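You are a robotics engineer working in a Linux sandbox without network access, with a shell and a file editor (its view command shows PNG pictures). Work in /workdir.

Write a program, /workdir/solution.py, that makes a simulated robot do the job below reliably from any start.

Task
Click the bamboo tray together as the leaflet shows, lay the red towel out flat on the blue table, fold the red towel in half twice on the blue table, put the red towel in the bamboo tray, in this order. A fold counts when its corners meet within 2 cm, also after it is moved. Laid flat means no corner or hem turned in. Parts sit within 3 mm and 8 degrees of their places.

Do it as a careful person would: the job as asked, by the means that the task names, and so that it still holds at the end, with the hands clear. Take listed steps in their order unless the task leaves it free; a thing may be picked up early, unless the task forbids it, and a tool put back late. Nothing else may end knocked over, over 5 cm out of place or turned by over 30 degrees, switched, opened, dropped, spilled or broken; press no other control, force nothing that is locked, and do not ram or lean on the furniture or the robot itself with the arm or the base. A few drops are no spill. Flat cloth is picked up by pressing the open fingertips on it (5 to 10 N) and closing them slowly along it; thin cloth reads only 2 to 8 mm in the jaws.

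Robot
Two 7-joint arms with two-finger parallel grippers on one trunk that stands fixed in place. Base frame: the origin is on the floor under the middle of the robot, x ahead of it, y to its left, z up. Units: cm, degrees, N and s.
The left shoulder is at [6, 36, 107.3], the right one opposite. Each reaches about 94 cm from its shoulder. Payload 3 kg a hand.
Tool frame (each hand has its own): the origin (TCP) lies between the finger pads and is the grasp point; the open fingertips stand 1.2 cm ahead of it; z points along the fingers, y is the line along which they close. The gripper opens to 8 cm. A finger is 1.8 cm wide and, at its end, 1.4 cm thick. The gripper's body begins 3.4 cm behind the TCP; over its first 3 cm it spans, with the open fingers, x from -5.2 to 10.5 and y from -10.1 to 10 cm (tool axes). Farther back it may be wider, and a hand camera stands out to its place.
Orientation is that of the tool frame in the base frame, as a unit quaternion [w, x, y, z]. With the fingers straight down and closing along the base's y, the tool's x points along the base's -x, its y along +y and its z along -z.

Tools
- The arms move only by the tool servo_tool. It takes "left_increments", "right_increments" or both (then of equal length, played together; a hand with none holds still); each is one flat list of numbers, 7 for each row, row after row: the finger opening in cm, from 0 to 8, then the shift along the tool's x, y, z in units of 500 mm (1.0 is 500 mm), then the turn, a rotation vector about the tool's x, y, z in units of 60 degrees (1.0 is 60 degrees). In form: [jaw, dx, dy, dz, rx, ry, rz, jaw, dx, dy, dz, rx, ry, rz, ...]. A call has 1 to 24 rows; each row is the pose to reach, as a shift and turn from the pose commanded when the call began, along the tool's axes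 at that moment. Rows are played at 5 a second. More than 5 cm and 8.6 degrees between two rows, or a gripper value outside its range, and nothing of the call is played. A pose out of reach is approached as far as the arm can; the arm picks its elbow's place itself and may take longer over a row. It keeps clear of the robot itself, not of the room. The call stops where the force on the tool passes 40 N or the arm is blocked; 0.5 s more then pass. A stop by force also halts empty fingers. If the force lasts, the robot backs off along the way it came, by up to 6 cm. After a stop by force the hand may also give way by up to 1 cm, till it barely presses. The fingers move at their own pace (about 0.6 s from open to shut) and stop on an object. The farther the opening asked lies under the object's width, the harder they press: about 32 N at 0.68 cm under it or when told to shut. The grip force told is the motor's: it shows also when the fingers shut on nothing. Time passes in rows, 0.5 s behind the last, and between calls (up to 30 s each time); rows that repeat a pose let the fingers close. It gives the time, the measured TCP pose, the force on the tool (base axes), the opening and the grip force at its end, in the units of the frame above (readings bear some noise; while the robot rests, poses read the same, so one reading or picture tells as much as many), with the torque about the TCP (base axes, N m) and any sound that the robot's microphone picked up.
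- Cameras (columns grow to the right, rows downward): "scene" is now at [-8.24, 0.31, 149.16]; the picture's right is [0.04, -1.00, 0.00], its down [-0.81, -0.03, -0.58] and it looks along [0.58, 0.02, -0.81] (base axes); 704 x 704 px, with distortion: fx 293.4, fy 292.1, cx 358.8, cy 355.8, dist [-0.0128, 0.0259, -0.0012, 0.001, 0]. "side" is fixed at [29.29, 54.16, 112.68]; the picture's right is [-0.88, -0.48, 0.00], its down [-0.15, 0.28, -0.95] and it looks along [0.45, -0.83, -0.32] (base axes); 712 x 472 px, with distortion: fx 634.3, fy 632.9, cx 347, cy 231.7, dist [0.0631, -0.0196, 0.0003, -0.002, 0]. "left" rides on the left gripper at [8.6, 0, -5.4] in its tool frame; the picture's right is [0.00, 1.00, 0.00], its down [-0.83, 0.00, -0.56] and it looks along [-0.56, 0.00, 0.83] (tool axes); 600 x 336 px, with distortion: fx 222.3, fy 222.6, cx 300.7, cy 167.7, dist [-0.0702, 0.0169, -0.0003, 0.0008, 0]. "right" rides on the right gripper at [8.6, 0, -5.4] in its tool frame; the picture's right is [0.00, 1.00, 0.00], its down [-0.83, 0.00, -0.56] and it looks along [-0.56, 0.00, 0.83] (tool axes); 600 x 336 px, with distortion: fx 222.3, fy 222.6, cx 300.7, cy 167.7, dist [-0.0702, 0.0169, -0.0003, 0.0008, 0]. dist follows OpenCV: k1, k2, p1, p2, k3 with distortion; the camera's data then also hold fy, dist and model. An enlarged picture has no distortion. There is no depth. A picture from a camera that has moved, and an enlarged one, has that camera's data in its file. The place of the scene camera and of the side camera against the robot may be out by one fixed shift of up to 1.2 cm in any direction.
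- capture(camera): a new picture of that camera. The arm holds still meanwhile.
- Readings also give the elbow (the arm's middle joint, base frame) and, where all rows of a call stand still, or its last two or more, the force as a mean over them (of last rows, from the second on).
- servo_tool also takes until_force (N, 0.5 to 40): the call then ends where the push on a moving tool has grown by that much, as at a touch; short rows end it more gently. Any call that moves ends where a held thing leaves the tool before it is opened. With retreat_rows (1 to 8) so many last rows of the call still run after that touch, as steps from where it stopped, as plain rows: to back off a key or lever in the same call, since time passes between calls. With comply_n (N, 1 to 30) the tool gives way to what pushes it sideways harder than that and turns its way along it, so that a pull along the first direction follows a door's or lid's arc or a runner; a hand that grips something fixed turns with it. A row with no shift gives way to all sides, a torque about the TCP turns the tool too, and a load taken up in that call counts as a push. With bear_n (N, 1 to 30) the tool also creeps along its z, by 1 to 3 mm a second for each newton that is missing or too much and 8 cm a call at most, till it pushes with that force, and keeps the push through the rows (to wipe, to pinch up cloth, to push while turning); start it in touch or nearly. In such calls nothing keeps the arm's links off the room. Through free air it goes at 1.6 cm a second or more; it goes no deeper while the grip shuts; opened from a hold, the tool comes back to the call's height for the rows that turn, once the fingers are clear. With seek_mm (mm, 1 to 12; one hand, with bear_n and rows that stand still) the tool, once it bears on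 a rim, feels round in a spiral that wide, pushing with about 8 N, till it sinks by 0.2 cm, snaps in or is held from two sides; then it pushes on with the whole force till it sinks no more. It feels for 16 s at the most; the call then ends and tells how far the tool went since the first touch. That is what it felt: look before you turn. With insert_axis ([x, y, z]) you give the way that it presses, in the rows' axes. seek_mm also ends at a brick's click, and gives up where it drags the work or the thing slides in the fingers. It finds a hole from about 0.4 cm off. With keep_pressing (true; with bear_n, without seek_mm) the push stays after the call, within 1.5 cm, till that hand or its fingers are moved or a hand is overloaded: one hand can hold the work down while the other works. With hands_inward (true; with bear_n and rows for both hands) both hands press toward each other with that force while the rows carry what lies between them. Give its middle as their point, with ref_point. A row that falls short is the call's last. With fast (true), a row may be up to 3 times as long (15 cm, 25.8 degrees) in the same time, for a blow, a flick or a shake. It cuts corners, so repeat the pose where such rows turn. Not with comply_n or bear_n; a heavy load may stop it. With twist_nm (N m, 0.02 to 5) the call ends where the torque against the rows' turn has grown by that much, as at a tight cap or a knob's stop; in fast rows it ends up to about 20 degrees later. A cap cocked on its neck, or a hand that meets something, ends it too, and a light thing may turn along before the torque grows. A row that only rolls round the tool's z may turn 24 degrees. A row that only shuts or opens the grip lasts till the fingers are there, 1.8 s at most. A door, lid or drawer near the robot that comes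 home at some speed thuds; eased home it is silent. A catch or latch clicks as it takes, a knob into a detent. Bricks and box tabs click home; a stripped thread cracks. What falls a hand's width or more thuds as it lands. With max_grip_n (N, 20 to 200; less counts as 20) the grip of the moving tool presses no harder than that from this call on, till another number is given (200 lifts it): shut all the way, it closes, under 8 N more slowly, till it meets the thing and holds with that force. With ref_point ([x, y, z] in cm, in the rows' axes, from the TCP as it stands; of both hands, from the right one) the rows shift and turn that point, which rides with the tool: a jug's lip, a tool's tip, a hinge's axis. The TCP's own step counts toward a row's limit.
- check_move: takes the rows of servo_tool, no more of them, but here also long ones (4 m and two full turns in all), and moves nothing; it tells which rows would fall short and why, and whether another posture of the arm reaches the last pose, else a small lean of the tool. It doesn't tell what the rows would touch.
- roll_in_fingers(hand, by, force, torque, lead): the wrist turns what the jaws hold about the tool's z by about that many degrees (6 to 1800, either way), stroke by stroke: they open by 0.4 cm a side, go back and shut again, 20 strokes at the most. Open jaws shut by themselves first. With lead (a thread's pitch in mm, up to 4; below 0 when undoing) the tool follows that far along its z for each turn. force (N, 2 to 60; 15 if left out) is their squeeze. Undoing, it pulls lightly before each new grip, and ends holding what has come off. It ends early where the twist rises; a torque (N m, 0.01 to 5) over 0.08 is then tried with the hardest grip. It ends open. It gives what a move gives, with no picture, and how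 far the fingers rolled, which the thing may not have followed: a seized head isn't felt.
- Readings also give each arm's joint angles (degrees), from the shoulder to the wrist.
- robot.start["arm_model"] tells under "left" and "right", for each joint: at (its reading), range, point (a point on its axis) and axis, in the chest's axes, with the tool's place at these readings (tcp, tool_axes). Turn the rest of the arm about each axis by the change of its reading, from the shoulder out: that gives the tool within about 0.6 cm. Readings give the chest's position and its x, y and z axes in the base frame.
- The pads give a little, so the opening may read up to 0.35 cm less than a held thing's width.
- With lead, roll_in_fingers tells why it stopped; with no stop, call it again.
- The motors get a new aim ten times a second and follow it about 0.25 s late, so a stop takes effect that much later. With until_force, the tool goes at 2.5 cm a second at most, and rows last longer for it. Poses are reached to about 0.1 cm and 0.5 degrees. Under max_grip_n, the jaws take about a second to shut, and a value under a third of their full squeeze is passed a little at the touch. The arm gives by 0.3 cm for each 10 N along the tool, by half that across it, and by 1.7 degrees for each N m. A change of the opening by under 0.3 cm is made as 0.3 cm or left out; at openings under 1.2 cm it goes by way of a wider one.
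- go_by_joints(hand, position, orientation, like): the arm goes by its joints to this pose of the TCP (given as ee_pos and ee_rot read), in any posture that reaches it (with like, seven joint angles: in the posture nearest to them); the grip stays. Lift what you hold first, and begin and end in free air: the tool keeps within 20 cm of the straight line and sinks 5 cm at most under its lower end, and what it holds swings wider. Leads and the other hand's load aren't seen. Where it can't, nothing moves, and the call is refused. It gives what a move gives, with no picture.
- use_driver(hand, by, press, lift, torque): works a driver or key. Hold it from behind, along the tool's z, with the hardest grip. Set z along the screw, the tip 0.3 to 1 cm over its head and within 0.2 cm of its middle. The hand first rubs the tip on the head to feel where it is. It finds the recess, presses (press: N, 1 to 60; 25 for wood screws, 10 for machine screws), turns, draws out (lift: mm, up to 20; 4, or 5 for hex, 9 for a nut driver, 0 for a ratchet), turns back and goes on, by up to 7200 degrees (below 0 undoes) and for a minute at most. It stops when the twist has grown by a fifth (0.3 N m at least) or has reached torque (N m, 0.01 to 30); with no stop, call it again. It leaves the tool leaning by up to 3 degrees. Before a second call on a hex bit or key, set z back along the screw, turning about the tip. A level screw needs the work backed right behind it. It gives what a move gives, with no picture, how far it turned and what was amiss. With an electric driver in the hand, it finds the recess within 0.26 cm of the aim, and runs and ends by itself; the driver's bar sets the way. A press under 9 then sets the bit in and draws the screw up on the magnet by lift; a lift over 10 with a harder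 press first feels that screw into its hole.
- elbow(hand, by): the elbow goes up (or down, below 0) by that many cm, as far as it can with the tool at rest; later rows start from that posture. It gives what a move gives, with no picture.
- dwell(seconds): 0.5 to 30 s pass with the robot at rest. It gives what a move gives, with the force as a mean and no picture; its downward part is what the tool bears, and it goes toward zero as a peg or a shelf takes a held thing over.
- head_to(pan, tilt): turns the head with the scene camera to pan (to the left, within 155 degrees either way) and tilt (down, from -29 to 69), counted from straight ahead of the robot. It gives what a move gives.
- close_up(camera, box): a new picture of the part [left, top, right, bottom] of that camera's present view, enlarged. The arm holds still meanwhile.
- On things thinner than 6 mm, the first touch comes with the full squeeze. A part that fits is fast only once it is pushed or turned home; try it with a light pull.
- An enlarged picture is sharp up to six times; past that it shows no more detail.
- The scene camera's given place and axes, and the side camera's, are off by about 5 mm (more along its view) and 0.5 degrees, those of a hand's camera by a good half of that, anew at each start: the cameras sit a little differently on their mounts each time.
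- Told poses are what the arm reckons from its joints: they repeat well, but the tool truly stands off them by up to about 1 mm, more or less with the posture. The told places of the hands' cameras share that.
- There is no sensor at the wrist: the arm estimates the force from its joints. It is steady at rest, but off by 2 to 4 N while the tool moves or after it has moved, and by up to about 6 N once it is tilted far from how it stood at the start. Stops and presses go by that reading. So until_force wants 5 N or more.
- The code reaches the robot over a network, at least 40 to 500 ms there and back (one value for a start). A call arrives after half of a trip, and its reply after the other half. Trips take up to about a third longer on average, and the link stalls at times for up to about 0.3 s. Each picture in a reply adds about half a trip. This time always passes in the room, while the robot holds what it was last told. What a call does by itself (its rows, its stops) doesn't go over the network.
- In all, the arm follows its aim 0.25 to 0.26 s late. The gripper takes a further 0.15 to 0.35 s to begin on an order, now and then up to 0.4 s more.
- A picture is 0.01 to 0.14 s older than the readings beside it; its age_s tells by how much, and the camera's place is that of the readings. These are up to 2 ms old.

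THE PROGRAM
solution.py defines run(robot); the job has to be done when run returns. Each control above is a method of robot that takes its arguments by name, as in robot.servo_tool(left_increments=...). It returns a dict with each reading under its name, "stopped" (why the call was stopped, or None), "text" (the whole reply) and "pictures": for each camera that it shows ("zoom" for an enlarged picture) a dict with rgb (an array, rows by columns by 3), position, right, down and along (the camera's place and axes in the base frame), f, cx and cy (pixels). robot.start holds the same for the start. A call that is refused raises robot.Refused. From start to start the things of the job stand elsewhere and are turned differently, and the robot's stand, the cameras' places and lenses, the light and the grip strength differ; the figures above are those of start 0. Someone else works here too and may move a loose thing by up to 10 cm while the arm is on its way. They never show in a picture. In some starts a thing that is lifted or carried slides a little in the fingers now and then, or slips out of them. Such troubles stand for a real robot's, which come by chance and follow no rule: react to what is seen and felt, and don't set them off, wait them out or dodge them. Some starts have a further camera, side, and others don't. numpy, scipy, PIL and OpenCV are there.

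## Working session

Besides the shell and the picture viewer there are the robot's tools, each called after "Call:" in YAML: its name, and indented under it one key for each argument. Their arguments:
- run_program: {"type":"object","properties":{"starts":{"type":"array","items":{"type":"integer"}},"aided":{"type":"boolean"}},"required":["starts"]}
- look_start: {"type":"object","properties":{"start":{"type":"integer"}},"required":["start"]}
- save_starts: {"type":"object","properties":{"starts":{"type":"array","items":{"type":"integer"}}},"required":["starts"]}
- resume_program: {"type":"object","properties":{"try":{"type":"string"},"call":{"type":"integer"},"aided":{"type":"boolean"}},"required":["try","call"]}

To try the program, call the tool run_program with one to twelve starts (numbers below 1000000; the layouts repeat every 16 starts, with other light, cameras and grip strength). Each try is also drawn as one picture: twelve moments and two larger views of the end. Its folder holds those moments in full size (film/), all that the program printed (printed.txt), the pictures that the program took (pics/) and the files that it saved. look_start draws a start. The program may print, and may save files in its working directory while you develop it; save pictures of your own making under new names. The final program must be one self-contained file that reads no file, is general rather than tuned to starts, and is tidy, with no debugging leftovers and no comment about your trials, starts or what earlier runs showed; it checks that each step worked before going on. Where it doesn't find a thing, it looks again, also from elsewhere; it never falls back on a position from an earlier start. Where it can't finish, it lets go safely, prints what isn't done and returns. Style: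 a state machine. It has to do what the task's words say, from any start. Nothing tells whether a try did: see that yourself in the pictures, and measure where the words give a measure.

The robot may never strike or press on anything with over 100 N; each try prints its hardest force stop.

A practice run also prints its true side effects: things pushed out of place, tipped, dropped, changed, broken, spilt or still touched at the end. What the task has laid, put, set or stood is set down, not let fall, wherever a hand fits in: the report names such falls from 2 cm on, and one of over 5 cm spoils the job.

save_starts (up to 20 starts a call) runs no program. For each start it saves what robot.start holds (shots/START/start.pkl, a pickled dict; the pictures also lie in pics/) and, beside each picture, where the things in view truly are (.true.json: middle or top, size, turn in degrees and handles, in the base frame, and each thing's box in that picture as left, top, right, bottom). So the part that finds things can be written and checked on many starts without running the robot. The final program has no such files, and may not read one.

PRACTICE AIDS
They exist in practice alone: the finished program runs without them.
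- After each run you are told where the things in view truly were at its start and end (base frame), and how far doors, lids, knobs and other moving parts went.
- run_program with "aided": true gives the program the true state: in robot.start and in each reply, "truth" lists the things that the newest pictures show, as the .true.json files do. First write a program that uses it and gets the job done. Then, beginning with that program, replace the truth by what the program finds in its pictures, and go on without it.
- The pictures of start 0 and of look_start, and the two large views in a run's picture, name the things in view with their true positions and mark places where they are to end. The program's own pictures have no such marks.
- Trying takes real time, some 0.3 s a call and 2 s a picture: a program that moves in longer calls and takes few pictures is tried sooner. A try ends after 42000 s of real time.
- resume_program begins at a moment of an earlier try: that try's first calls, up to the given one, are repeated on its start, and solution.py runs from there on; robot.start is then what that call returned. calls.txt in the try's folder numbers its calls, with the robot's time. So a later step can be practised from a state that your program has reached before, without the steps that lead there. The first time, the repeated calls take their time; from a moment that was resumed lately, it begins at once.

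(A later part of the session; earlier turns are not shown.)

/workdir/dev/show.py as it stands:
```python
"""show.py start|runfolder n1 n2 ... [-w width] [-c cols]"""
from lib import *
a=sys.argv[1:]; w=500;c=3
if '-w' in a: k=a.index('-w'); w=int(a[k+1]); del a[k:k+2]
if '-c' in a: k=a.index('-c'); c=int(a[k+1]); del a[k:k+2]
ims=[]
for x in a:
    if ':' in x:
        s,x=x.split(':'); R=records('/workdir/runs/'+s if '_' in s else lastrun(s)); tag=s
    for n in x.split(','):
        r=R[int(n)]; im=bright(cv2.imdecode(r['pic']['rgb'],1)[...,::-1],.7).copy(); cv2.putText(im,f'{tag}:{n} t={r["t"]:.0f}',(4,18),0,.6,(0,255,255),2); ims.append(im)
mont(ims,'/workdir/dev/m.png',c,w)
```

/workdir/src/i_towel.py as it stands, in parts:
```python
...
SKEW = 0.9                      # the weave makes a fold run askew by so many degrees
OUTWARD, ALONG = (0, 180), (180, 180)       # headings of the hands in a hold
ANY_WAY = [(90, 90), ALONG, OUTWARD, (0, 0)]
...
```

View /workdir/dev/m.png

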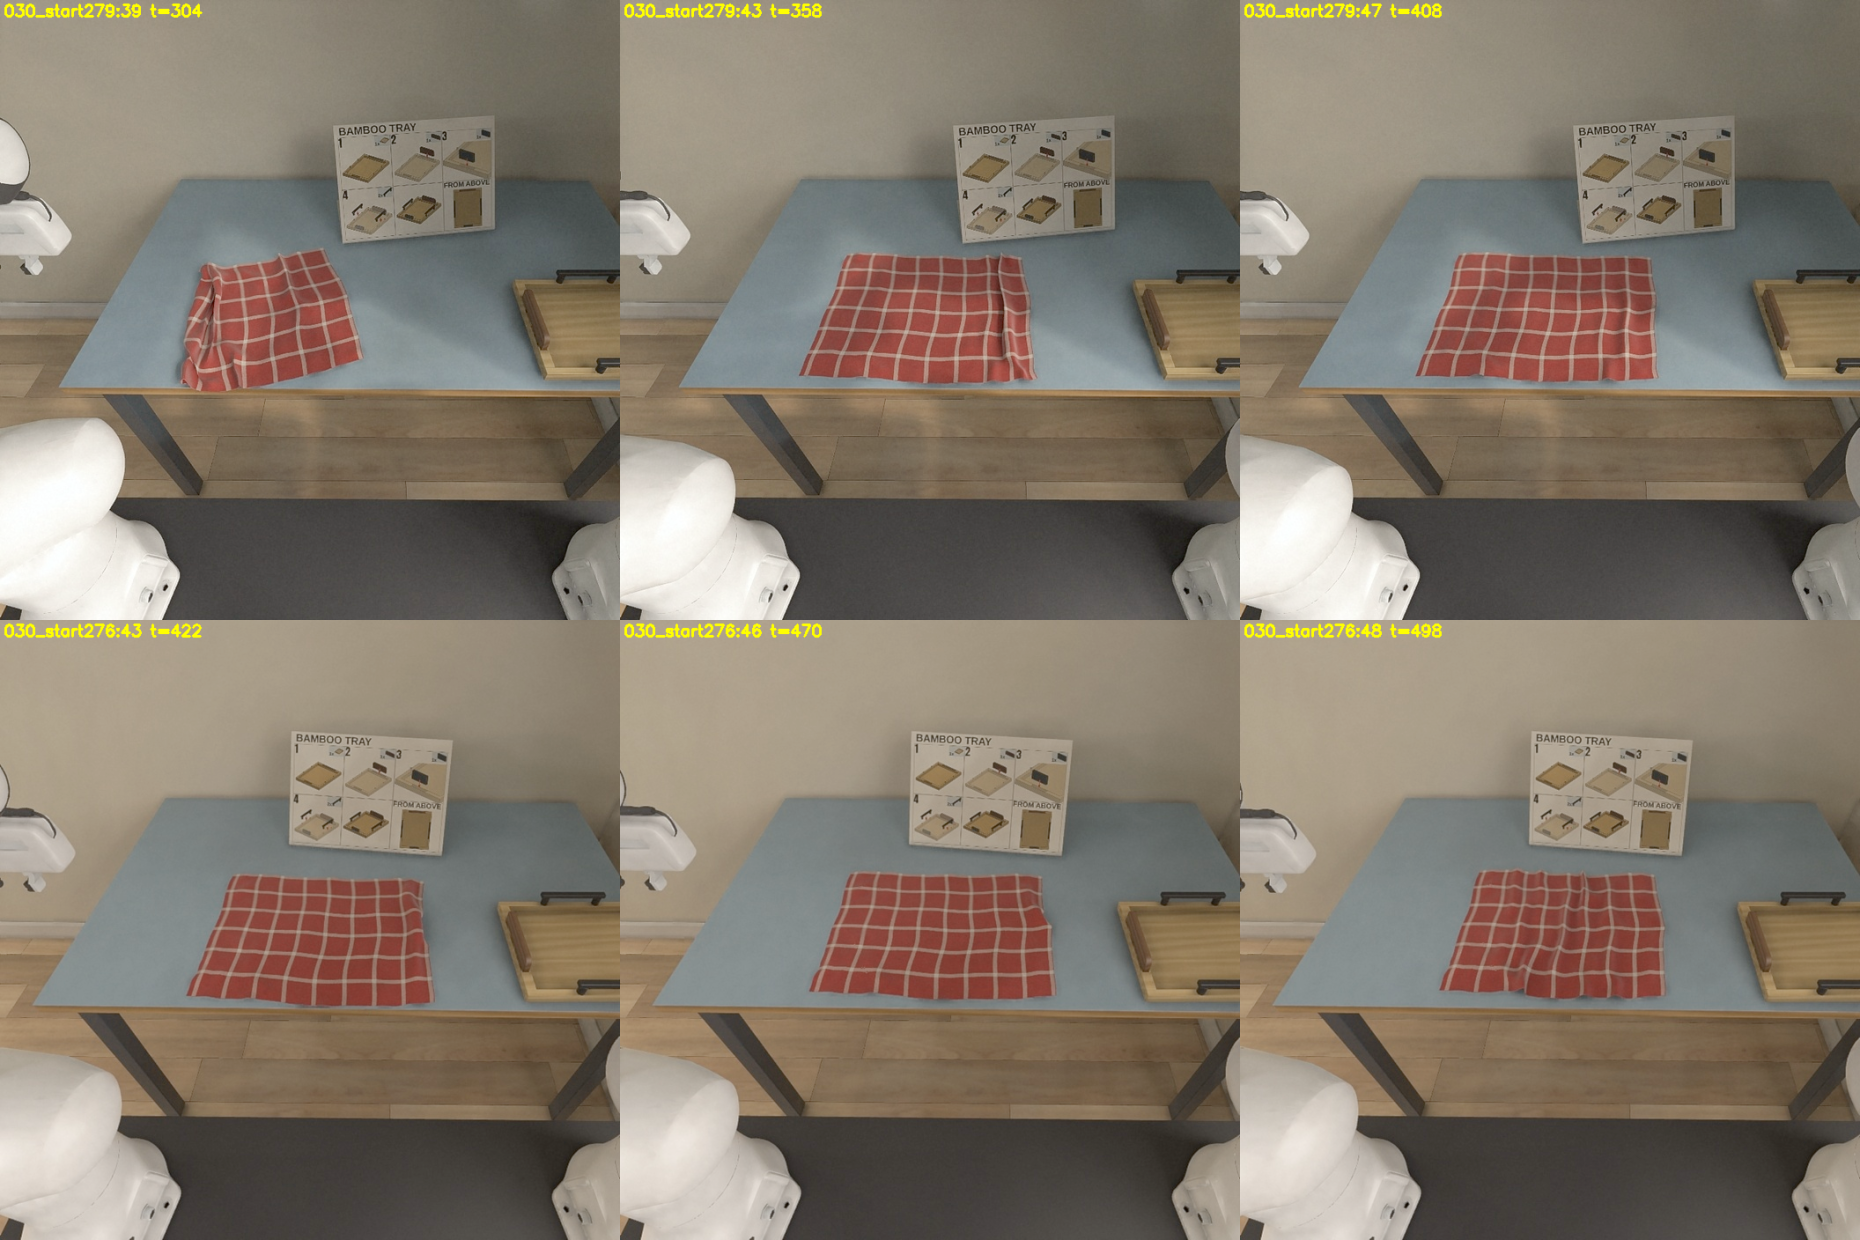

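```bash
cd /workdir/runs; for s in 273 274 275 276 278 279 280 282 283 285; do awk '/CLOTH begins/{f=1} f' 030_start$s/log.txt | grep -E "  hold |  lay |there|joint 1" | grep -v "check\|^right hand would\|^left hand would" | sed -E "s/array//g; s/hand out of reach, approached as far as the arm can/OOR/; s/ lean.*//; s/\(0, 180\)//; s/Hold//" | cut -c1-330 | awk -v s=$s '/hold/{printf "\n%s %s", s, $0; next} /OOR/{match($0,/\[\(.left., \[[0-9].*/); printf "\n      OOR %s", substr($0,RSTART); next} {printf " |%s",substr($0,8)}'; done | tr -s ' ' | cut -c1-290; cat ../dev/kin.py
```

```text
273 303.9 hold ([47.64 2.87 74.7 ] way 166 span 30.8 | lay ([47.23 34.5 75. ] way 0 span 31.0 | there ([16.6, 22.68, 135.2], [66, 18, -32, 88, 13, 51, -147]) ([-14.91, -49.3, 128.62], [34, -64, 4, 167, 50, 38, 7])
273 352.3 hold ([52.58 12.8 75.01] way 18 span 25.3 | lay ([49.03 -5.5 74.85] way 0 span 27.9 | there ([15.7, 42.12, 137.9], [-77, 11, 76, 88, -11, 89, -181]) ([10.82, -10.71, 127.41], [91, 40, -39, 60, 58, 47, 43])
273 405.1 hold ([50.31 -4.15 74.85] way 2 span 31.3 | lay ([49.03 -5.5 74.85] way 0 span 31.7 | there ([17.69, 40.58, 137.48], [-50, 10, 47, 84, -7, 89, -183]) ([18.6, -15.13, 129.0], [49, 35, 30, 67, 1, 34, 67])
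273 457.0 hold ([48.84 -5.29 74.7 ] way 6 span 30.9 | lay ([49.03 -5.5 74.85] way 0 span 31.7 | there ([17.7, 40.2, 137.51], [-46, 9, 42, 84, -6, 89, -184]) ([18.71, -15.2, 129.11], [49, 35, 31, 67, 0, 34, 67])
273 509.2 hold ([49.01 -5.04 74.7 ] way 5 span 31.1 | lay ([49.03 -5.5 74.7 ] way 0 span 33.4 | there ([17.62, 40.29, 137.5], [-48, 9, 44, 85, -6, 86, -184]) ([18.29, -15.5, 129.59], [49, 34, 31, 70, -3, 31, 69])
273 555.0 hold ([39.48 9.32 74.7 ] way 71 span 35.3 | lay ([36.83 6.14 74.7 ] way 90 span 37.5 | there ([23.8, 26.82, 133.1], [44, 26, -43, 87, 18, 73, -91]) ([22.4, -25.32, 133.4], [46, 24, -33, 89, 15, 62, -79])
273 598.2 hold ([48.15 25.16 75.01] way 5 span 27.6 | lay ([49.03 34.5 75. ] way 0 span 28.4 | there ([16.68, 23.01, 135.28], [61, 17, -22, 88, 10, 34, -144]) ([-10.8, -57.69, 125.11], [47, -71, -16, 167, 11, 27, 27])
273 642.5 hold ([48.22 -3.65 74.85] way 2 span 28.0 | lay ([49.03 -5.5 74.85] way 0 span 28.8 | there ([15.72, 42.6, 137.79], [-78, 12, 77, 88, -12, 89, -180]) ([9.11, -9.81, 126.59], [98, 44, -53, 60, 69, 52, 41])
274 307.6 hold ([59.89 10.92 75.01] way 6 span 33.4 
274 338.9 hold ([44.86 14.03 75.01] way 83 span 11.1 
274 378.4 hold ([68.03 12.1 75.01] way 95 span 17.6 | lay ([46.95 13.53 74.7 ] way 90 span 42.8 | there ([30.61, 53.7, 119.41], [128, -68, -88, 82, -81, 74, -57]) ([27.7, -28.11, 130.4], [20, 30, 0, 86, 0, 26, -70])
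274 426.9 hold ([62.11 12.31 74.7 ] way 87 span 42.3 | lay ([46.95 13.53 74.7 ] way 90 span 43.4 | there ([30.31, 53.21, 120.8], [129, -64, -91, 82, -77, 72, -58]) ([27.8, -28.8, 130.49], [17, 30, 3, 86, -3, 25, -68])
274 470.9 hold ([59.12 -4.8 75.01] way 7 span 23.5 | lay ([59.15 -8. 75.01] way 0 span 28.6 
274 541.2 hold ([48.26 25.21 74.7 ] way 81 span 30.4 | lay ([46.95 13.53 74.7 ] way 90 span 37.2 | there ([27.02, 26.68, 130.49], [39, 34, -46, 86, 32, 48, -104]) ([26.1, -22.48, 129.2], [42, 34, -25, 84, 26, 26, -83])
274 613.0 hold ([58.88 30.66 75.01] way 5 span 23.9 | lay ([59.15 34.5 75. ] way 0 span 24.6 | there ([28.2, 29.09, 130.3], [2, 34, 47, 79, -48, 24, -114]) ([0.29, -56.62, 131.99], [61, -52, -38, 160, -12, 2, 30])
275 387.6 hold ([69.06 16.91 75.01] way 11 span 28.7 
275 448.1 hold ([43.55 8.78 75.01] way 95 span 14.3 | lay ([57.41 29.5 75. ] way 0 span 14.6 | there ([29.5, 32.1, 129.7], [-10, 40, 71, 84, -54, 48, -111]) ([0.7, -49.01, 136.8], [52, -38, -28, 149, 44, 23, -14])
275 520.5 hold ([66.34 17.65 74.7 ] way 93 span 28.5 | lay ([57.41 -5.5 75.01] way 0 span 29.6 | there ([20.69, 34.4, 136.43], [22, 13, -28, 87, 7, 71, -188]) ([19.38, -17.4, 130.61], [47, 31, 22, 80, 8, 22, 54])
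275 576.7 hold ([74.56 8.56 74.85] way 83 span 25.0 | lay ([59.21 -5.5 75.01] way 0 span 25.8 | there ([18.59, 35.5, 137.39], [24, 9, -34, 88, 6, 66, -191]) ([20.3, -11.3, 123.2], [56, 47, 13, 47, -3, 35, 62])
275 637.1 hold ([57.49 18.65 74.85] way 2 span 29.3 | lay ([59.21 34.5 75. ] way 0 span 31.5 | there ([23.5, 19.91, 129.71], [46, 32, -11, 78, 22, 5, -160]) ([-2.89, -54.9, 132.51], [58, -54, -17, 164, 50, -10, -18])
275 686.9 hold ([44.93 24.64 74.85] way 84 span 23.9 | lay ([59.21 34.5 75. ] way 0 span 24.4 | there ([22.01, 22.31, 132.2], [42, 26, -5, 82, 6, 17, -146]) ([-0.6, -55.4, 132.71], [59, -51, -32, 160, 7, 3, 15])
275 742.3 hold ([63.53 -0.17 75.01] way 6 span 24.4 | lay ([59.21 -8. 75.01] way 0 span 24.0 | there ([17.7, 37.41, 137.81], [-12, 7, 7, 89, -1, 68, -184]) ([14.98, -10.29, 125.3], [80, 44, -34, 55, 48, 39, 40])
276 307.2 hold ([52.19 20.21 75.01] way 85 span 16.3 | lay ([52.17 34.5 75. ] way 0 span 28.6 | there ([18.72, 23.6, 134.69], [52, 18, -17, 88, 8, 40, -147]) ([-13.21, -42.2, 132.88], [22, -53, 11, 161, 67, 35, -13])
276 357.6 hold ([57.12 9.33 75.01] way 17 span 28.2 | lay ([53.97 -5.5 75.01] way 0 span 27.9 | there ([17.41, 40.98, 137.5], [-56, 10, 53, 86, -10, 79, -182]) ([13.7, -10.4, 126.12], [82, 42, -29, 55, 45, 42, 46])
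276 527.6 hold ([56.85 31.78 75.01] way 1 span 29.0 | lay ([53.97 29.5 75. ] way 0 span 28.8 
 OOR [('left', [67.7, -12.67, 124.48], [164, -54, -92, 81, -79, 53, -107]), ('right', [38.95, -15.51, 124.16], [38, -58, -5, 163, 45, 20, -2])]
 OOR [('left', [67.67, -12.66, 124.51], [164, -54, -91, 81, -79, 53, -107]), ('right', [38.99, -15.35, 124.2], [30, -56, -1, 159, 38, 30, 4])]
276 591.0 hold ([40.99 -1.75 74.85] way 94 span 19.6 | lay ([53.97 34.5 75. ] way 0 span 29.6 | there ([18.91, 20.99, 133.29], [58, 23, -22, 85, 18, 22, -152]) ([-13.19, -49.3, 130.2], [34, -60, -2, 164, 49, 21, -6])
276 645.2 hold ([56.25 10.91 74.85] way 1 span 35.5 | lay ([41.77 9.75 74.7 ] way 90 span 38.7 | there ([25.19, 30.3, 133.09], [27, 24, -27, 87, 13, 59, -92]) ([32.43, -42.51, 125.5], [149, -51, -104, 84, -61, 62, -41])
278 398.9 hold ([57.09 15.38 75.01] way 86 span 16.5 | lay ([46.92 13.51 74.7 ] way 90 span 35.4 | there ([26.81, 30.4, 131.8], [25, 28, -26, 87, 16, 45, -95]) ([34.8, -40.01, 122.1], [156, -58, -108, 79, -76, 46, -33])
278 465.6 hold ([59.47 1.98 75.01] way 10 span 23.9 | lay ([57.32 34.5 75. ] way 0 span 24.7 | there ([21.4, 24.81, 133.89], [36, 21, 0, 87, 0, 32, -144]) ([-5.9, -41.71, 137.2], [28, -38, 4, 153, 74, 24, -27])
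278 507.9 hold ([67.33 18.24 74.7 ] way 86 span 32.1 | lay ([59.12 -8. 75.01] way 0 span 32.6 | there ([24.0, 55.09, 126.7], [-65, 55, 102, 83, -68, 84, -154]) ([13.3, -12.99, 129.3], [79, 34, -19, 71, 20, 22, 54])
278 579.2 hold ([43.89 2.68 74.7 ] way 93 span 29.0 | lay ([59.12 34.5 75. ] way 0 span 27.7 | there ([22.2, 20.8, 131.29], [47, 28, -12, 80, 15, 12, -152]) ([-11.9, -37.71, 134.49], [11, -48, 13, 154, 86, 27, -39])
278 632.1 hold ([56.29 1.83 75.01] way 174 span 28.2 | lay ([59.12 29.5 75. ] way 0 span 27.9 
 OOR [('left', [70.93, -11.71, 124.29], [164, -60, -90, 79, -90, 50, -83]), ('right', [45.6, -22.98, 124.25], [42, -55, -24, 158, 28, 19, -23])]
 OOR [('left', [70.95, -11.67, 124.34], [164, -60, -90, 79, -90, 50, -83]), ('right', [45.69, -22.94, 124.26], [36, -51, -19, 154, 24, 29, -18])]
278 697.2 hold ([48.65 -2.03 74.85] way 90 span 24.0 | lay ([46.92 13.51 74.7 ] way 90 span 42.2 | there ([29.4, 51.71, 123.91], [129, -56, -100, 83, -67, 64, -59]) ([26.01, -23.22, 129.72], [41, 33, -26, 85, 24, 28, -83])
278 752.4 hold ([57.1 -3.07 75.01] way 9 span 23.9 | lay ([59.12 -8. 75.01] way 0 span 25.3 | there ([18.62, 43.6, 136.5], [118, -18, -112, 86, -19, 71, -174]) ([13.6, -9.8, 125.2], [86, 45, -44, 56, 56, 41, 38])
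 OOR [('left', [71.43, -2.67, 84.46], [164, -95, -90, 80, -106, 81, -115]), ('right', [46.09, -4.85, 82.77], [89, 28, -41, 137, 87, 13, -30])]
279 261.3 hold ([51.85 15.26 75.01] way 86 span 16.3 | lay ([52.33 34.5 75. ] way 0 span 28.6 | there ([19.89, 24.9, 134.7], [40, 18, -3, 88, 1, 40, -143]) ([-15.61, -36.6, 131.8], [9, -55, 20, 160, 75, 45, -17])
279 304.4 hold ([57.79 10.17 74.85] way 18 span 28.8 | lay ([54.13 -5.5 75.01] way 0 span 29.1 | there ([17.41, 41.0, 137.52], [-56, 10, 54, 87, -9, 77, -182]) ([14.2, -11.38, 127.21], [77, 38, -17, 59, 32, 36, 50])
279 407.9 hold ([55.73 34.65 75.01] way 1 span 29.0 | lay ([54.13 29.5 75. ] way 0 span 28.6 
 OOR [('left', [67.85, -12.49, 124.47], [164, -56, -90, 80, -80, 55, -107]), ('right', [39.2, -15.45, 124.25], [41, -58, -8, 163, 39, 19, 1])]
 OOR [('left', [67.84, -12.44, 124.47], [164, -55, -90, 80, -80, 55, -107]), ('right', [39.28, -15.37, 124.37], [34, -56, -4, 159, 34, 29, 7])]
279 465.1 hold ([67.85 2.76 74.85] way 96 span 18.4 
279 511.8 hold ([62.32 7.52 74.7 ] way 106 span 27.6 | lay ([52.33 -5.5 75.01] way 0 span 33.8 | there ([26.09, 54.52, 125.21], [120, -59, -76, 80, -62, 105, -152]) ([14.42, -17.61, 132.98], [63, 24, 6, 86, 31, 25, 44])
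 OOR [('left', [69.13, -1.73, 83.05], [164, -94, -91, 80, -99, 85, -116]), ('right', [35.11, -3.74, 81.49], [66, 17, -5, 152, 58, -8, 4])]
 OOR [('left', [69.26, -1.51, 93.94], [164, -80, -92, 79, -85, 87, -117]), ('right', [35.22, -3.75, 92.35], [109, -16, -67, 155, -43, 24, 80])]
 OOR [('left', [69.26, -1.28, 95.41], [164, -79, -91, 79, -84, 88, -117]), ('right', [35.21, -3.72, 96.01], [104, -24, -60, 153, -45, 34, 81])]
279 584.0 hold ([39.78 10.75 74.7 ] way 90 span 29.0 | lay ([54.13 34.5 75. ] way 0 span 29.0 | there ([18.61, 20.4, 133.13], [62, 24, -28, 83, 21, 25, -152]) ([-18.1, -33.9, 129.2], [1, -62, 18, 159, 77, 46, -24])
279 648.3 hold ([49.43 6.71 74.85] way 153 span 20.6 | lay ([54.13 34.5 75. ] way 0 span 25.3 | there ([18.68, 22.7, 134.3], [53, 20, -14, 86, 10, 26, -146]) ([-7.79, -53.6, 131.2], [46, -57, -16, 162, 27, 17, 7])
280 358.2 hold ([54.1 -4.69 74.7 ] way 20 span 29.0 | lay ([52.38 34.5 75. ] way 0 span 34.6 | there ([23.71, 27.89, 133.49], [14, 23, 27, 87, -17, 33, -135]) ([-16.7, -43.2, 129.71], [23, -61, 16, 166, 71, 31, -12])
280 403.4 hold ([44.61 6.33 75.01] way 135 span 16.7 
280 421.5 hold ([44.61 6.33 75.01] way 135 span 16.7 
280 441.6 hold ([53.95 35.4 75.01] way 2 span 29.3 | lay ([54.18 34.5 75. ] way 0 span 31.2 | there ([19.18, 20.29, 132.69], [60, 25, -25, 84, 21, 20, -154]) ([-6.69, -58.89, 126.81], [53, -66, -27, 169, -14, 11, 38])
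280 490.3 hold ([43.82 9.2 75.01] way 133 span 15.1 | lay ([54.18 29.5 75. ] way 0 span 14.5 | there ([17.78, 22.31, 134.49], [53, 19, -9, 86, 5, 30, -138]) ([1.49, -62.9, 125.19], [67, -66, -49, 153, -25, 27, 36])
 OOR [('left', [61.44, 21.17, 87.42], [-55, 73, 83, 116, -78, 77, -122]), ('right', [46.8, 19.5, 88.18], [164, -99, -92, 106, -99, 61, 89])]
 OOR [('left', [61.4, 21.22, 90.06], [-56, 72, 85, 116, -75, 78, -122]), ('right', [46.87, 19.52, 88.3], [164, -98, -92, 106, -98, 61, 89])]
280 568.8 hold ([58.45 17.01 75.01] way 15 span 29.1 
280 630.3 hold ([49.31 4.86 74.85] way 119 span 20.9 | lay ([41.98 9.9 74.7 ] way 90 span 45.1 | there ([25.4, 29.51, 132.69], [32, 26, -36, 87, 18, 60, -97]) ([25.59, -31.01, 132.9], [10, 24, 9, 89, -5, 45, -69])
280 709.7 hold ([55.09 -9.28 75.01] way 2 span 27.5 | lay ([54.18 -5.5 75.01] way 0 span 28.1 | there ([17.9, 39.19, 137.49], [-34, 8, 29, 85, -4, 79, -185]) ([17.99, -12.6, 126.71], [60, 39, 10, 57, 11, 36, 59])
282 424.6 hold ([57. 9.99 75.01] way 86 span 16.8 | lay ([46.95 13.53 74.7 ] way 90 span 35.4 | there ([26.89, 26.42, 130.5], [40, 34, -46, 86, 32, 48, -103]) ([29.01, -29.4, 129.5], [11, 33, 14, 85, -15, 21, -58])
282 481.2 hold ([70.65 -3.5 74.85] way 90 span 23.5 | lay ([57.35 -5.5 75.01] way 0 span 27.5 | there ([20.4, 34.49, 136.6], [22, 13, -28, 87, 7, 73, -187]) ([19.4, -16.89, 130.12], [48, 32, 19, 77, 15, 25, 50])
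282 536.2 hold ([48.63 17.65 75.01] way 54 span 13.7 | lay ([59.15 29.5 75. ] way 0 span 13.3 
 OOR [('left', [65.0, -13.71, 124.64], [164, -50, -93, 82, -72, 54, -96]), ('right', [52.07, -18.55, 124.13], [-6, -33, 16, 140, 74, 48, -41])]
 OOR [('left', [65.01, -13.66, 124.67], [164, -51, -92, 82, -73, 54, -96]), ('right', [52.14, -18.46, 124.19], [-9, -32, 18, 137, 64, 50, -33])]
282 601.4 hold ([65.79 1.96 74.85] way 95 span 20.9 | lay ([57.35 -5.5 75.01] way 0 span 33.2 | there ([26.5, 55.09, 124.22], [120, -61, -76, 82, -70, 94, -151]) ([17.59, -17.39, 131.51], [52, 28, 16, 84, 4, 18, 60])
 OOR [('left', [73.35, -1.73, 83.05], [164, -99, -88, 78, -111, 80, -118]), ('right', [40.38, -3.7, 81.43], [60, 20, -4, 147, 53, -9, 2])]
282 653.5 hold ([76.02 11.68 75.01] way 81 span 28.2 | lay ([59.15 -8. 75.01] way 0 span 28.8 | there ([30.79, 55.51, 115.8], [130, -84, -48, 83, -103, 115, -152]) ([19.41, -14.48, 127.99], [53, 36, 15, 64, -6, 26, 65])
 OOR [('left', [73.23, -2.25, 85.01], [164, -96, -89, 78, -108, 79, -117]), ('right', [44.51, -3.29, 84.32], [24, 18, 23, 146, 40, -9, 3])]
 OOR [('left', [73.08, -2.06, 85.79], [164, -98, -85, 79, -111, 83, -118]), ('right', [44.51, -3.29, 87.09], [49, 11, -4, 147, 31, 3, 15])]
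282 709.0 hold ([67.29 17.62 75.01] way 100 span 24.0 | lay ([59.15 -5.5 75.01] way 0 span 24.9 | there ([18.69, 37.39, 137.41], [-3, 8, -4, 87, 1, 69, -188]) ([18.99, -9.59, 121.6], [67, 50, -11, 40, 24, 40, 53])
282 767.4 hold ([58.89 18.9 75.01] way 1 span 24.8 | lay ([59.15 34.5 75. ] way 0 span 26.7 | there ([27.89, 28.1, 130.2], [7, 33, 38, 78, -47, 17, -113]) ([-2.52, -53.59, 133.49], [55, -50, -22, 160, 37, -1, -7])
283 276.2 hold ([57.19 20.01 75.01] way 86 span 16.8 | lay ([57.17 34.5 75. ] way 0 span 29.6 | there ([21.7, 22.99, 132.89], [44, 24, -11, 85, 7, 27, -148]) ([-10.59, -39.01, 135.3], [18, -45, 16, 157, 83, 27, -30])
283 324.0 hold ([64.27 9.38 75.01] way 20 span 28.6 | lay ([58.97 -5.5 75.01] way 0 span 27.8 | there ([18.4, 37.6, 137.51], [-8, 8, 1, 89, 0, 64, -187]) ([16.69, -10.4, 124.58], [71, 44, -13, 52, 21, 32, 54])
285 299.4 hold ([56.91 25.61 75.01] way 86 span 16.6 
285 347.8 hold ([66.73 11.99 74.85] way 78 span 20.2 | lay ([46.86 13.46 74.7 ] way 90 span 36.8 | there ([26.9, 28.49, 131.3], [33, 30, -37, 86, 25, 46, -100]) ([28.8, -29.2, 129.6], [13, 32, 12, 84, -12, 24, -61])
285 399.5 hold ([47.71 11.15 74.7 ] way 92 span 29.0 | lay ([59.06 34.5 75. ] way 0 span 32.3 | there ([24.0, 20.31, 129.61], [44, 32, -8, 77, 16, 5, -155]) ([-13.9, -39.41, 132.9], [16, -52, 15, 158, 97, 21, -47])
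285 445.3 hold ([52.91 7.98 74.85] way 153 span 20.9 | lay ([59.06 29.5 75. ] way 0 span 20.8 | there ([22.82, 21.11, 131.11], [42, 29, 0, 81, 1, 9, -139]) ([-2.71, -55.52, 132.01], [54, -53, -32, 158, 27, 6, -8])
 OOR [('left', [69.48, 20.98, 87.42], [6, 32, 8, 104, -6, 44, -163]), ('right', [48.59, 19.12, 88.19], [164, -98, -91, 104, -97, 61, 87])]
 OOR [('left', [69.45, 21.1, 90.17], [-46, 72, 81, 99, -74, 79, -130]), ('right', [48.67, 19.15, 88.32], [164, -98, -91, 104, -97, 61, 87])]
import numpy as np,pickle
from scipy.spatial.transform import Rotation as Rot
class Arm:
    def __init__(s,m,chest):
        s.at=np.radians(m['at']); s.lim=np.radians(m['range']); s.P=np.array(m['point'])+chest; s.A=np.array(m['axis']); s.A/=np.linalg.norm(s.A,axis=1)[:,None]
        s.tcp=np.array(m['tcp'])+chest; s.R=np.array(m['tool_axes']).T
    def fk(s,q):
        R=np.eye(3);t=np.zeros(3);P=[];A=[]
        for i in range(7):
            P.append(R@s.P[i]+t);A.append(R@s.A[i])
            Ri=Rot.from_rotvec(s.A[i]*(q[i]-s.at[i])).as_matrix()
            t=R@(s.P[i]-Ri@s.P[i])+t;R=R@Ri
        return R@s.tcp+t,R@s.R,np.array(P),np.array(A)
    def ik(s,p,R,q,it=60,center=0.0):
        q=q.copy()
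        for k in range(it):
            pc,Rc,P,A=s.fk(q)
            e=np.r_[(p-pc)/30,Rot.from_matrix(R@Rc.T).as_rotvec()]
            if np.abs(e).max()<1e-3 and (center==0 or k>it//2): return q,True
            J=np.vstack([np.cross(A,pc-P).T/30,A.T])
            Ji=J.T@np.linalg.inv(J@J.T+1e-3*np.eye(6))
            dq=Ji@e
            if center:
                u=(q-s.lim.mean(1))/(np.ptp(s.lim,axis=1)/2); dq+=(np.eye(7)-Ji@J)@(-center*u**5)
            dq*=min(1,0.4/np.abs(dq).max())
            q=np.clip(q+dq,s.lim[:,0],s.lim[:,1])
        return q,np.abs(e).max()<3e-3
    def margin(s,q): return np.degrees(np.minimum(q-s.lim[:,0],s.lim[:,1]-q).min())
def arms(i=0):
    st=pickle.load(open(f'/workdir/shots/{i}/start.pkl','rb'))
    return {h:Arm(st['arm_model'][h],np.array(st['chest position'])) for h in('left','right')}
```

```bash
cd /workdir/runs; awk '$1>358 && $1<408' 030_start279/log.txt | grep -E "option|tugged|check" | cut -c1-200; awk '$1>420 && $1<471' 030_start276/log.txt | grep -E "option|tugged|check|slack" | cut -c1-200
```

```text
 358.1    option -8.25 Hold([70.23 14.37 74.7 ] way 89 span 41.4 (90, 90) lean [-0.  0. -0.  0.])
 368.1   tugged [(array([70.82, 37.27, 74.14]), array([ 0. , -2.5,  9.7])), (array([69.87, -8.52, 74.18]), array([1.2, 2.5, 9.8]))]
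 371.8    option -4.78 Hold([40.48 14.5  74.7 ] way 90 span 43.1 (90, 90) lean [-0.  0. -0.  0.])
 379.9   tugged [(array([40.71, 36.05, 74.32]), array([1.8, 0.7, 2.7])), (array([40.4 , -7.  , 74.21]), array([ 1.9, -1. ,  0.8]))]
 383.5    option -3.29 Hold([40.49 14.38 74.7 ] way 90 span 43.9 (90, 90) lean [-0.  0. -0.  0.])
 391.5   tugged [(array([40.63, 36.25, 74.23]), array([0.5, 1.3, 1.2])), (array([40.34, -7.51, 74.21]), array([ 1.1,  0.6, -0.5]))]
 395.6    option -3.28 Hold([40.49 14.38 74.7 ] way 90 span 43.9 (90, 90) lean [-0.  0. -0.  0.])
 404.0   tugged [(array([40.61, 36.26, 74.2 ]), array([ 1.4, -0.3,  1.6])), (array([40.39, -7.45, 74.21]), array([0.6, 0. , 0.9]))]
 407.9    option -13.50 Hold([55.73 34.65 75.01] way 1 span 29.0 (0, 180) lean [  0.   0. -20.  -0.])
 422.1    option -0.22 Hold([69.7  11.43 74.7 ] way 89 span 42.8 (90, 90) lean [-0.  0. -0.  0.])
 434.5   tugged [(array([71.05, 33.28, 74.19]), array([-2.3, -2.4,  9.7])), (array([70.66, -9.84, 74.19]), array([-1.7, -0.8, 10.9]))]
 438.8   slack [ 0.64  1.13  0.39 -0.11 -0.86 -0.11] 0
 438.8    option -2.27 Hold([55.46 11.13 74.7 ] way 89 span 44.4 (90, 90) lean [-0.  0. -0.  0.])
 449.6   tugged [(array([55.93, 34.02, 74.17]), array([ 0.8, -6.4, 10. ])), (array([ 55.27, -11.78,  74.19]), array([ 0.5,  2.3, 10. ]))]
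 454.4   slack [ 0.15 -0.11  0.37  1.13 -0.11  0.15] 1
 454.4    option -1.84 Hold([ 55.65 -10.31  75.01] way 181 span 29.9 (0, 0) lean [-20.  -0.  -0.  -0.])
 465.4   tugged [(array([ 40.38, -10.71,  74.49]), array([ 5.8,  0.8, 14.4])), (array([71.54, -9.99, 74.19]), array([-2.2, -0.1, 10.5]))]
 470.4   slack [ 0.15 -0.11  0.63  0.14 -0.36  0.15] 2
```

```bash
cd /workdir/runs; ls 030_start279; head -5 030_start279/calls.txt | cut -c1-250; awk '{for(i=1;i<=NF;i++) if($i ~ /^t=/){}} 1' 030_start279/calls.txt | grep -n "37[5-9]\.\|38[01]\." | cut -c1-260 | head; for s in 273 276 278 279; do grep -i "force\b" 030_start$s/calls.txt | grep -v until_force | cut -c1-200 | head -3; tail -3 030_start$s/printed.txt | cut -c1-200; done
```

```text
calls.txt
film
film.png
held.pkl
log.txt
pics
printed.txt
seat.pkl
solution.py
views.pkl
1 2.4 s servo_tool
2 3.5 s head_to
3 3.6 s capture
4 3.8 s close_up
5 6.7 s servo_tool
206:206 375.4 s servo_tool
207:207 378.2 s servo_tool
208:208 379.9 s servo_tool
209:209 380.9 s servo_tool
fold: the hands do not get through with the towel
spread: the hands do not get through with the towel
align: what the hand held has slipped out of it
spread: the hands do not get through with the towel
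spread: the hands do not get through with the towel
spread: the hands do not get through with the towel
spread: the hands do not get through with the towel
spread: the hands do not get through with the towel
```

```bash
cd /workdir/runs; for s in 273 274 275 276 278 279 280 282 283 285; do echo -n "$s "; grep variant 030_start$s/log.txt; grep -h "unpinched\|still open" 030_start$s/log.txt | sed 's/array//g' | tr -s ' ' | cut -c1-170 | head -12; done; ls ../runs | tail -3; ls /tmp/bash_jobs* | wc -l
```

```text
273    0.0 variant 0 1.80
 320.0 still open [0.85, 0.44]
 467.4 still open [2.26, 2.0]
 564.1 still open [3.48, 2.18]
 652.2 still open [2.52, 2.07]
274    0.0 variant 0 1.80
 389.1 still open [1.12, 0.29]
 558.1 still open [0.25, 0.49]
 629.3 still open [0.3, 0.44]
275    0.0 variant 1 1.80
 465.5 still open [0.63, 0.48]
 537.7 still open [0.52, 0.55]
 594.6 still open [0.22, 0.46]
 654.4 still open [0.22, 0.53]
 681.2 unpinched [(([75.03, 38.62, 74.48]), ([-0.4, -0.4, 2. ])), (([43.3 , 38.3 , 75.59]), ([-1. , -3. , 1.6]))]
 704.7 still open [1.02, 0.41]
 788.1 unpinched [(([ 71.88, -11.79, 75.5 ]), ([-0.4, 2.1, 1.7])), (([ 46.67, -11.26, 74.63]), ([-0.3, -2.1, 0. ]))]
276    0.0 variant 1 0.90
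 323.2 still open [0.62, 0.59]
 374.5 still open [0.3, 0.43]
 407.8 unpinched [(([67.99, -9.52, 74.36]), ([2.4, 1.4, 2.7])), (([40.33, -9.5 , 74.46]), ([1.5, 1.6, 9.5]))]
 487.9 still open [0.49, 0.27]
 545.4 still open [0.27, 0.54]
 609.3 still open [0.24, 0.41]
 657.8 still open [0.73, 0.22]
 689.1 unpinched [(([37.87, 29.13, 74.26]), ([ 3.4, -1.3, 5.1])), (([38.01, -9.54, 74.22]), ([ 3.7, -2. , 3.8]))]
278    0.0 variant 1 0.90
 415.2 still open [0.42, 0.42]
 481.4 still open [0.3, 0.57]
 523.9 still open [0.54, 0.27]
 552.2 unpinched [(([ 75.81, -12.02, 74.44]), ([-1.5, -0.1, 4.7])), (([ 43.02, -11.99, 74.54]), ([0.5, 0.7, 5. ]))]
 587.5 still open [3.6, 3.54]
 600.3 still open [3.3]
 627.0 unpinched [(([73.16, 38.35, 74.16]), ([-0.1, -3.3, 6.7])), (([44.93, 38.42, 75.69]), ([0.1, 0.6, 2.4]))]
 648.5 still open [0.3, 0.72]
 748.7 unpinched [(([42.93, 34.66, 74.23]), ([-0.5, -0.2, 4. ])), (([42.98, -7.61, 74.44]), ([ 0.4, -0.2, -0.8]))]
 768.9 still open [0.72, 0.3]
279    0.0 variant 0 1.80
 271.8 still open [0.39, 0.36]
 542.6 still open [0.55]
280    0.0 variant 1 1.80
 459.5 still open [0.29, 0.42]
 499.7 still open [4.49, 4.47]
 755.0 unpinched [(([68.39, -9.54, 74.28]), ([-1.2, 3.3, 7.2])), (([40.33, -9.49, 74.58]), ([1. , 1.4, 2.9]))]
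282    0.0 variant 1 1.80
 440.0 still open [0.55, 0.6]
 496.4 still open [0.68, 0.47]
 551.8 still open [0.47, 0.3]
 616.8 still open [0.8, 0.53]
 671.3 still open [0.5, 0.88]
 727.3 still open [0.4, 0.23]
 783.4 still open [0.35, 0.57]
283    0.0 variant 0 1.80
 291.5 still open [0.41, 0.68]
 339.9 still open [0.71, 0.24]
285    0.0 variant 1 1.80
 363.7 still open [0.55, 0.26]
 415.2 still open [0.38, 0.82]
030_start283
030_start285
030_start287
1
```

```bash
cd /workdir/runs; for s in 280 275; do echo == $s; awk '/CLOTH begins/{exit} 1' 030_start$s/log.txt | grep -E "==|towel|TROUBLE|pinch" | cut -c1-150 | tr -s ' ' | paste -sd'|' | cut -c1-1800; done; cd ../dev; python3 show.py 030_start280:1,42 030_start275:1,48 -w 620 -c 4
```

```text
== 280
 0.0 == look_round 0| 2.6 == calibrate 0| 26.0 == find_parts 0| 26.0 == draw_tray_near 0| 26.0 == pick 0| 45.9 == align 0| 54.1 == insert 0| 70.0 == find_parts 1| 74.6 == draw_tray_near 1| 74.6 == pick 1| 92.5 == align 1| 94.9 TROUBLE what the hand held has slipped out of it| 94.9 == recover 1| 94.9 == find_again 1| 101.7 == pick 1| 113.8 == align 1| 120.6 == insert 1| 136.3 == find_parts 2| 139.2 == draw_tray_near 2| 139.2 == pick 2| 153.7 == stand_up 2| 179.4 == align 2| 188.0 == insert 2| 199.7 == find_parts 3| 204.2 == draw_tray_near 3| 204.2 == pick 3| 223.8 == stand_up 3| 237.1 TROUBLE the left hand has missed the rail| 237.1 == recover 3| 251.6 == find_again 3| 259.6 == pick 3| 276.9 == stand_up 3| 301.4 == align 3| 310.1 == insert 3| 325.2 == clear_table 4
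== 275
 0.0 == look_round 0| 2.6 == calibrate 0| 30.7 == find_parts 0| 30.7 == draw_tray_near 0| 58.1 == pick 0| 73.5 == align 0| 83.0 == insert 0| 103.7 == find_parts 1| 108.6 == draw_tray_near 1| 108.6 == pick 1| 127.0 == align 1| 136.6 == insert 1| 154.3 == find_parts 2| 159.5 == draw_tray_near 2| 159.5 == pick 2| 176.2 == stand_up 2| 203.7 == align 2| 214.1 == insert 2| 226.0 == find_parts 3| 230.9 == draw_tray_near 3| 230.9 == pick 3| 240.8 == find_parts 3| 245.2 == draw_towel_aside 3| 245.2 towel 38 1.02 [49.36 35.13 47.84 34.99] [1.5 1.94 8.06 3.62] 0.48| 262.2 pinch [('left', array([64.65, 44.77, 74.19]), 0.0)]| 270.6 pinch [('left', array([64.65, 43.13, 74.18]), 0.2)]| 279.2 == find_parts 3| 281.9 == draw_tray_near 3| 281.9 == pick 3| 298.8 == stand_up 3| 328.5 == align 3| 337.9 == insert 3| 355.9 == clear_table 4
```

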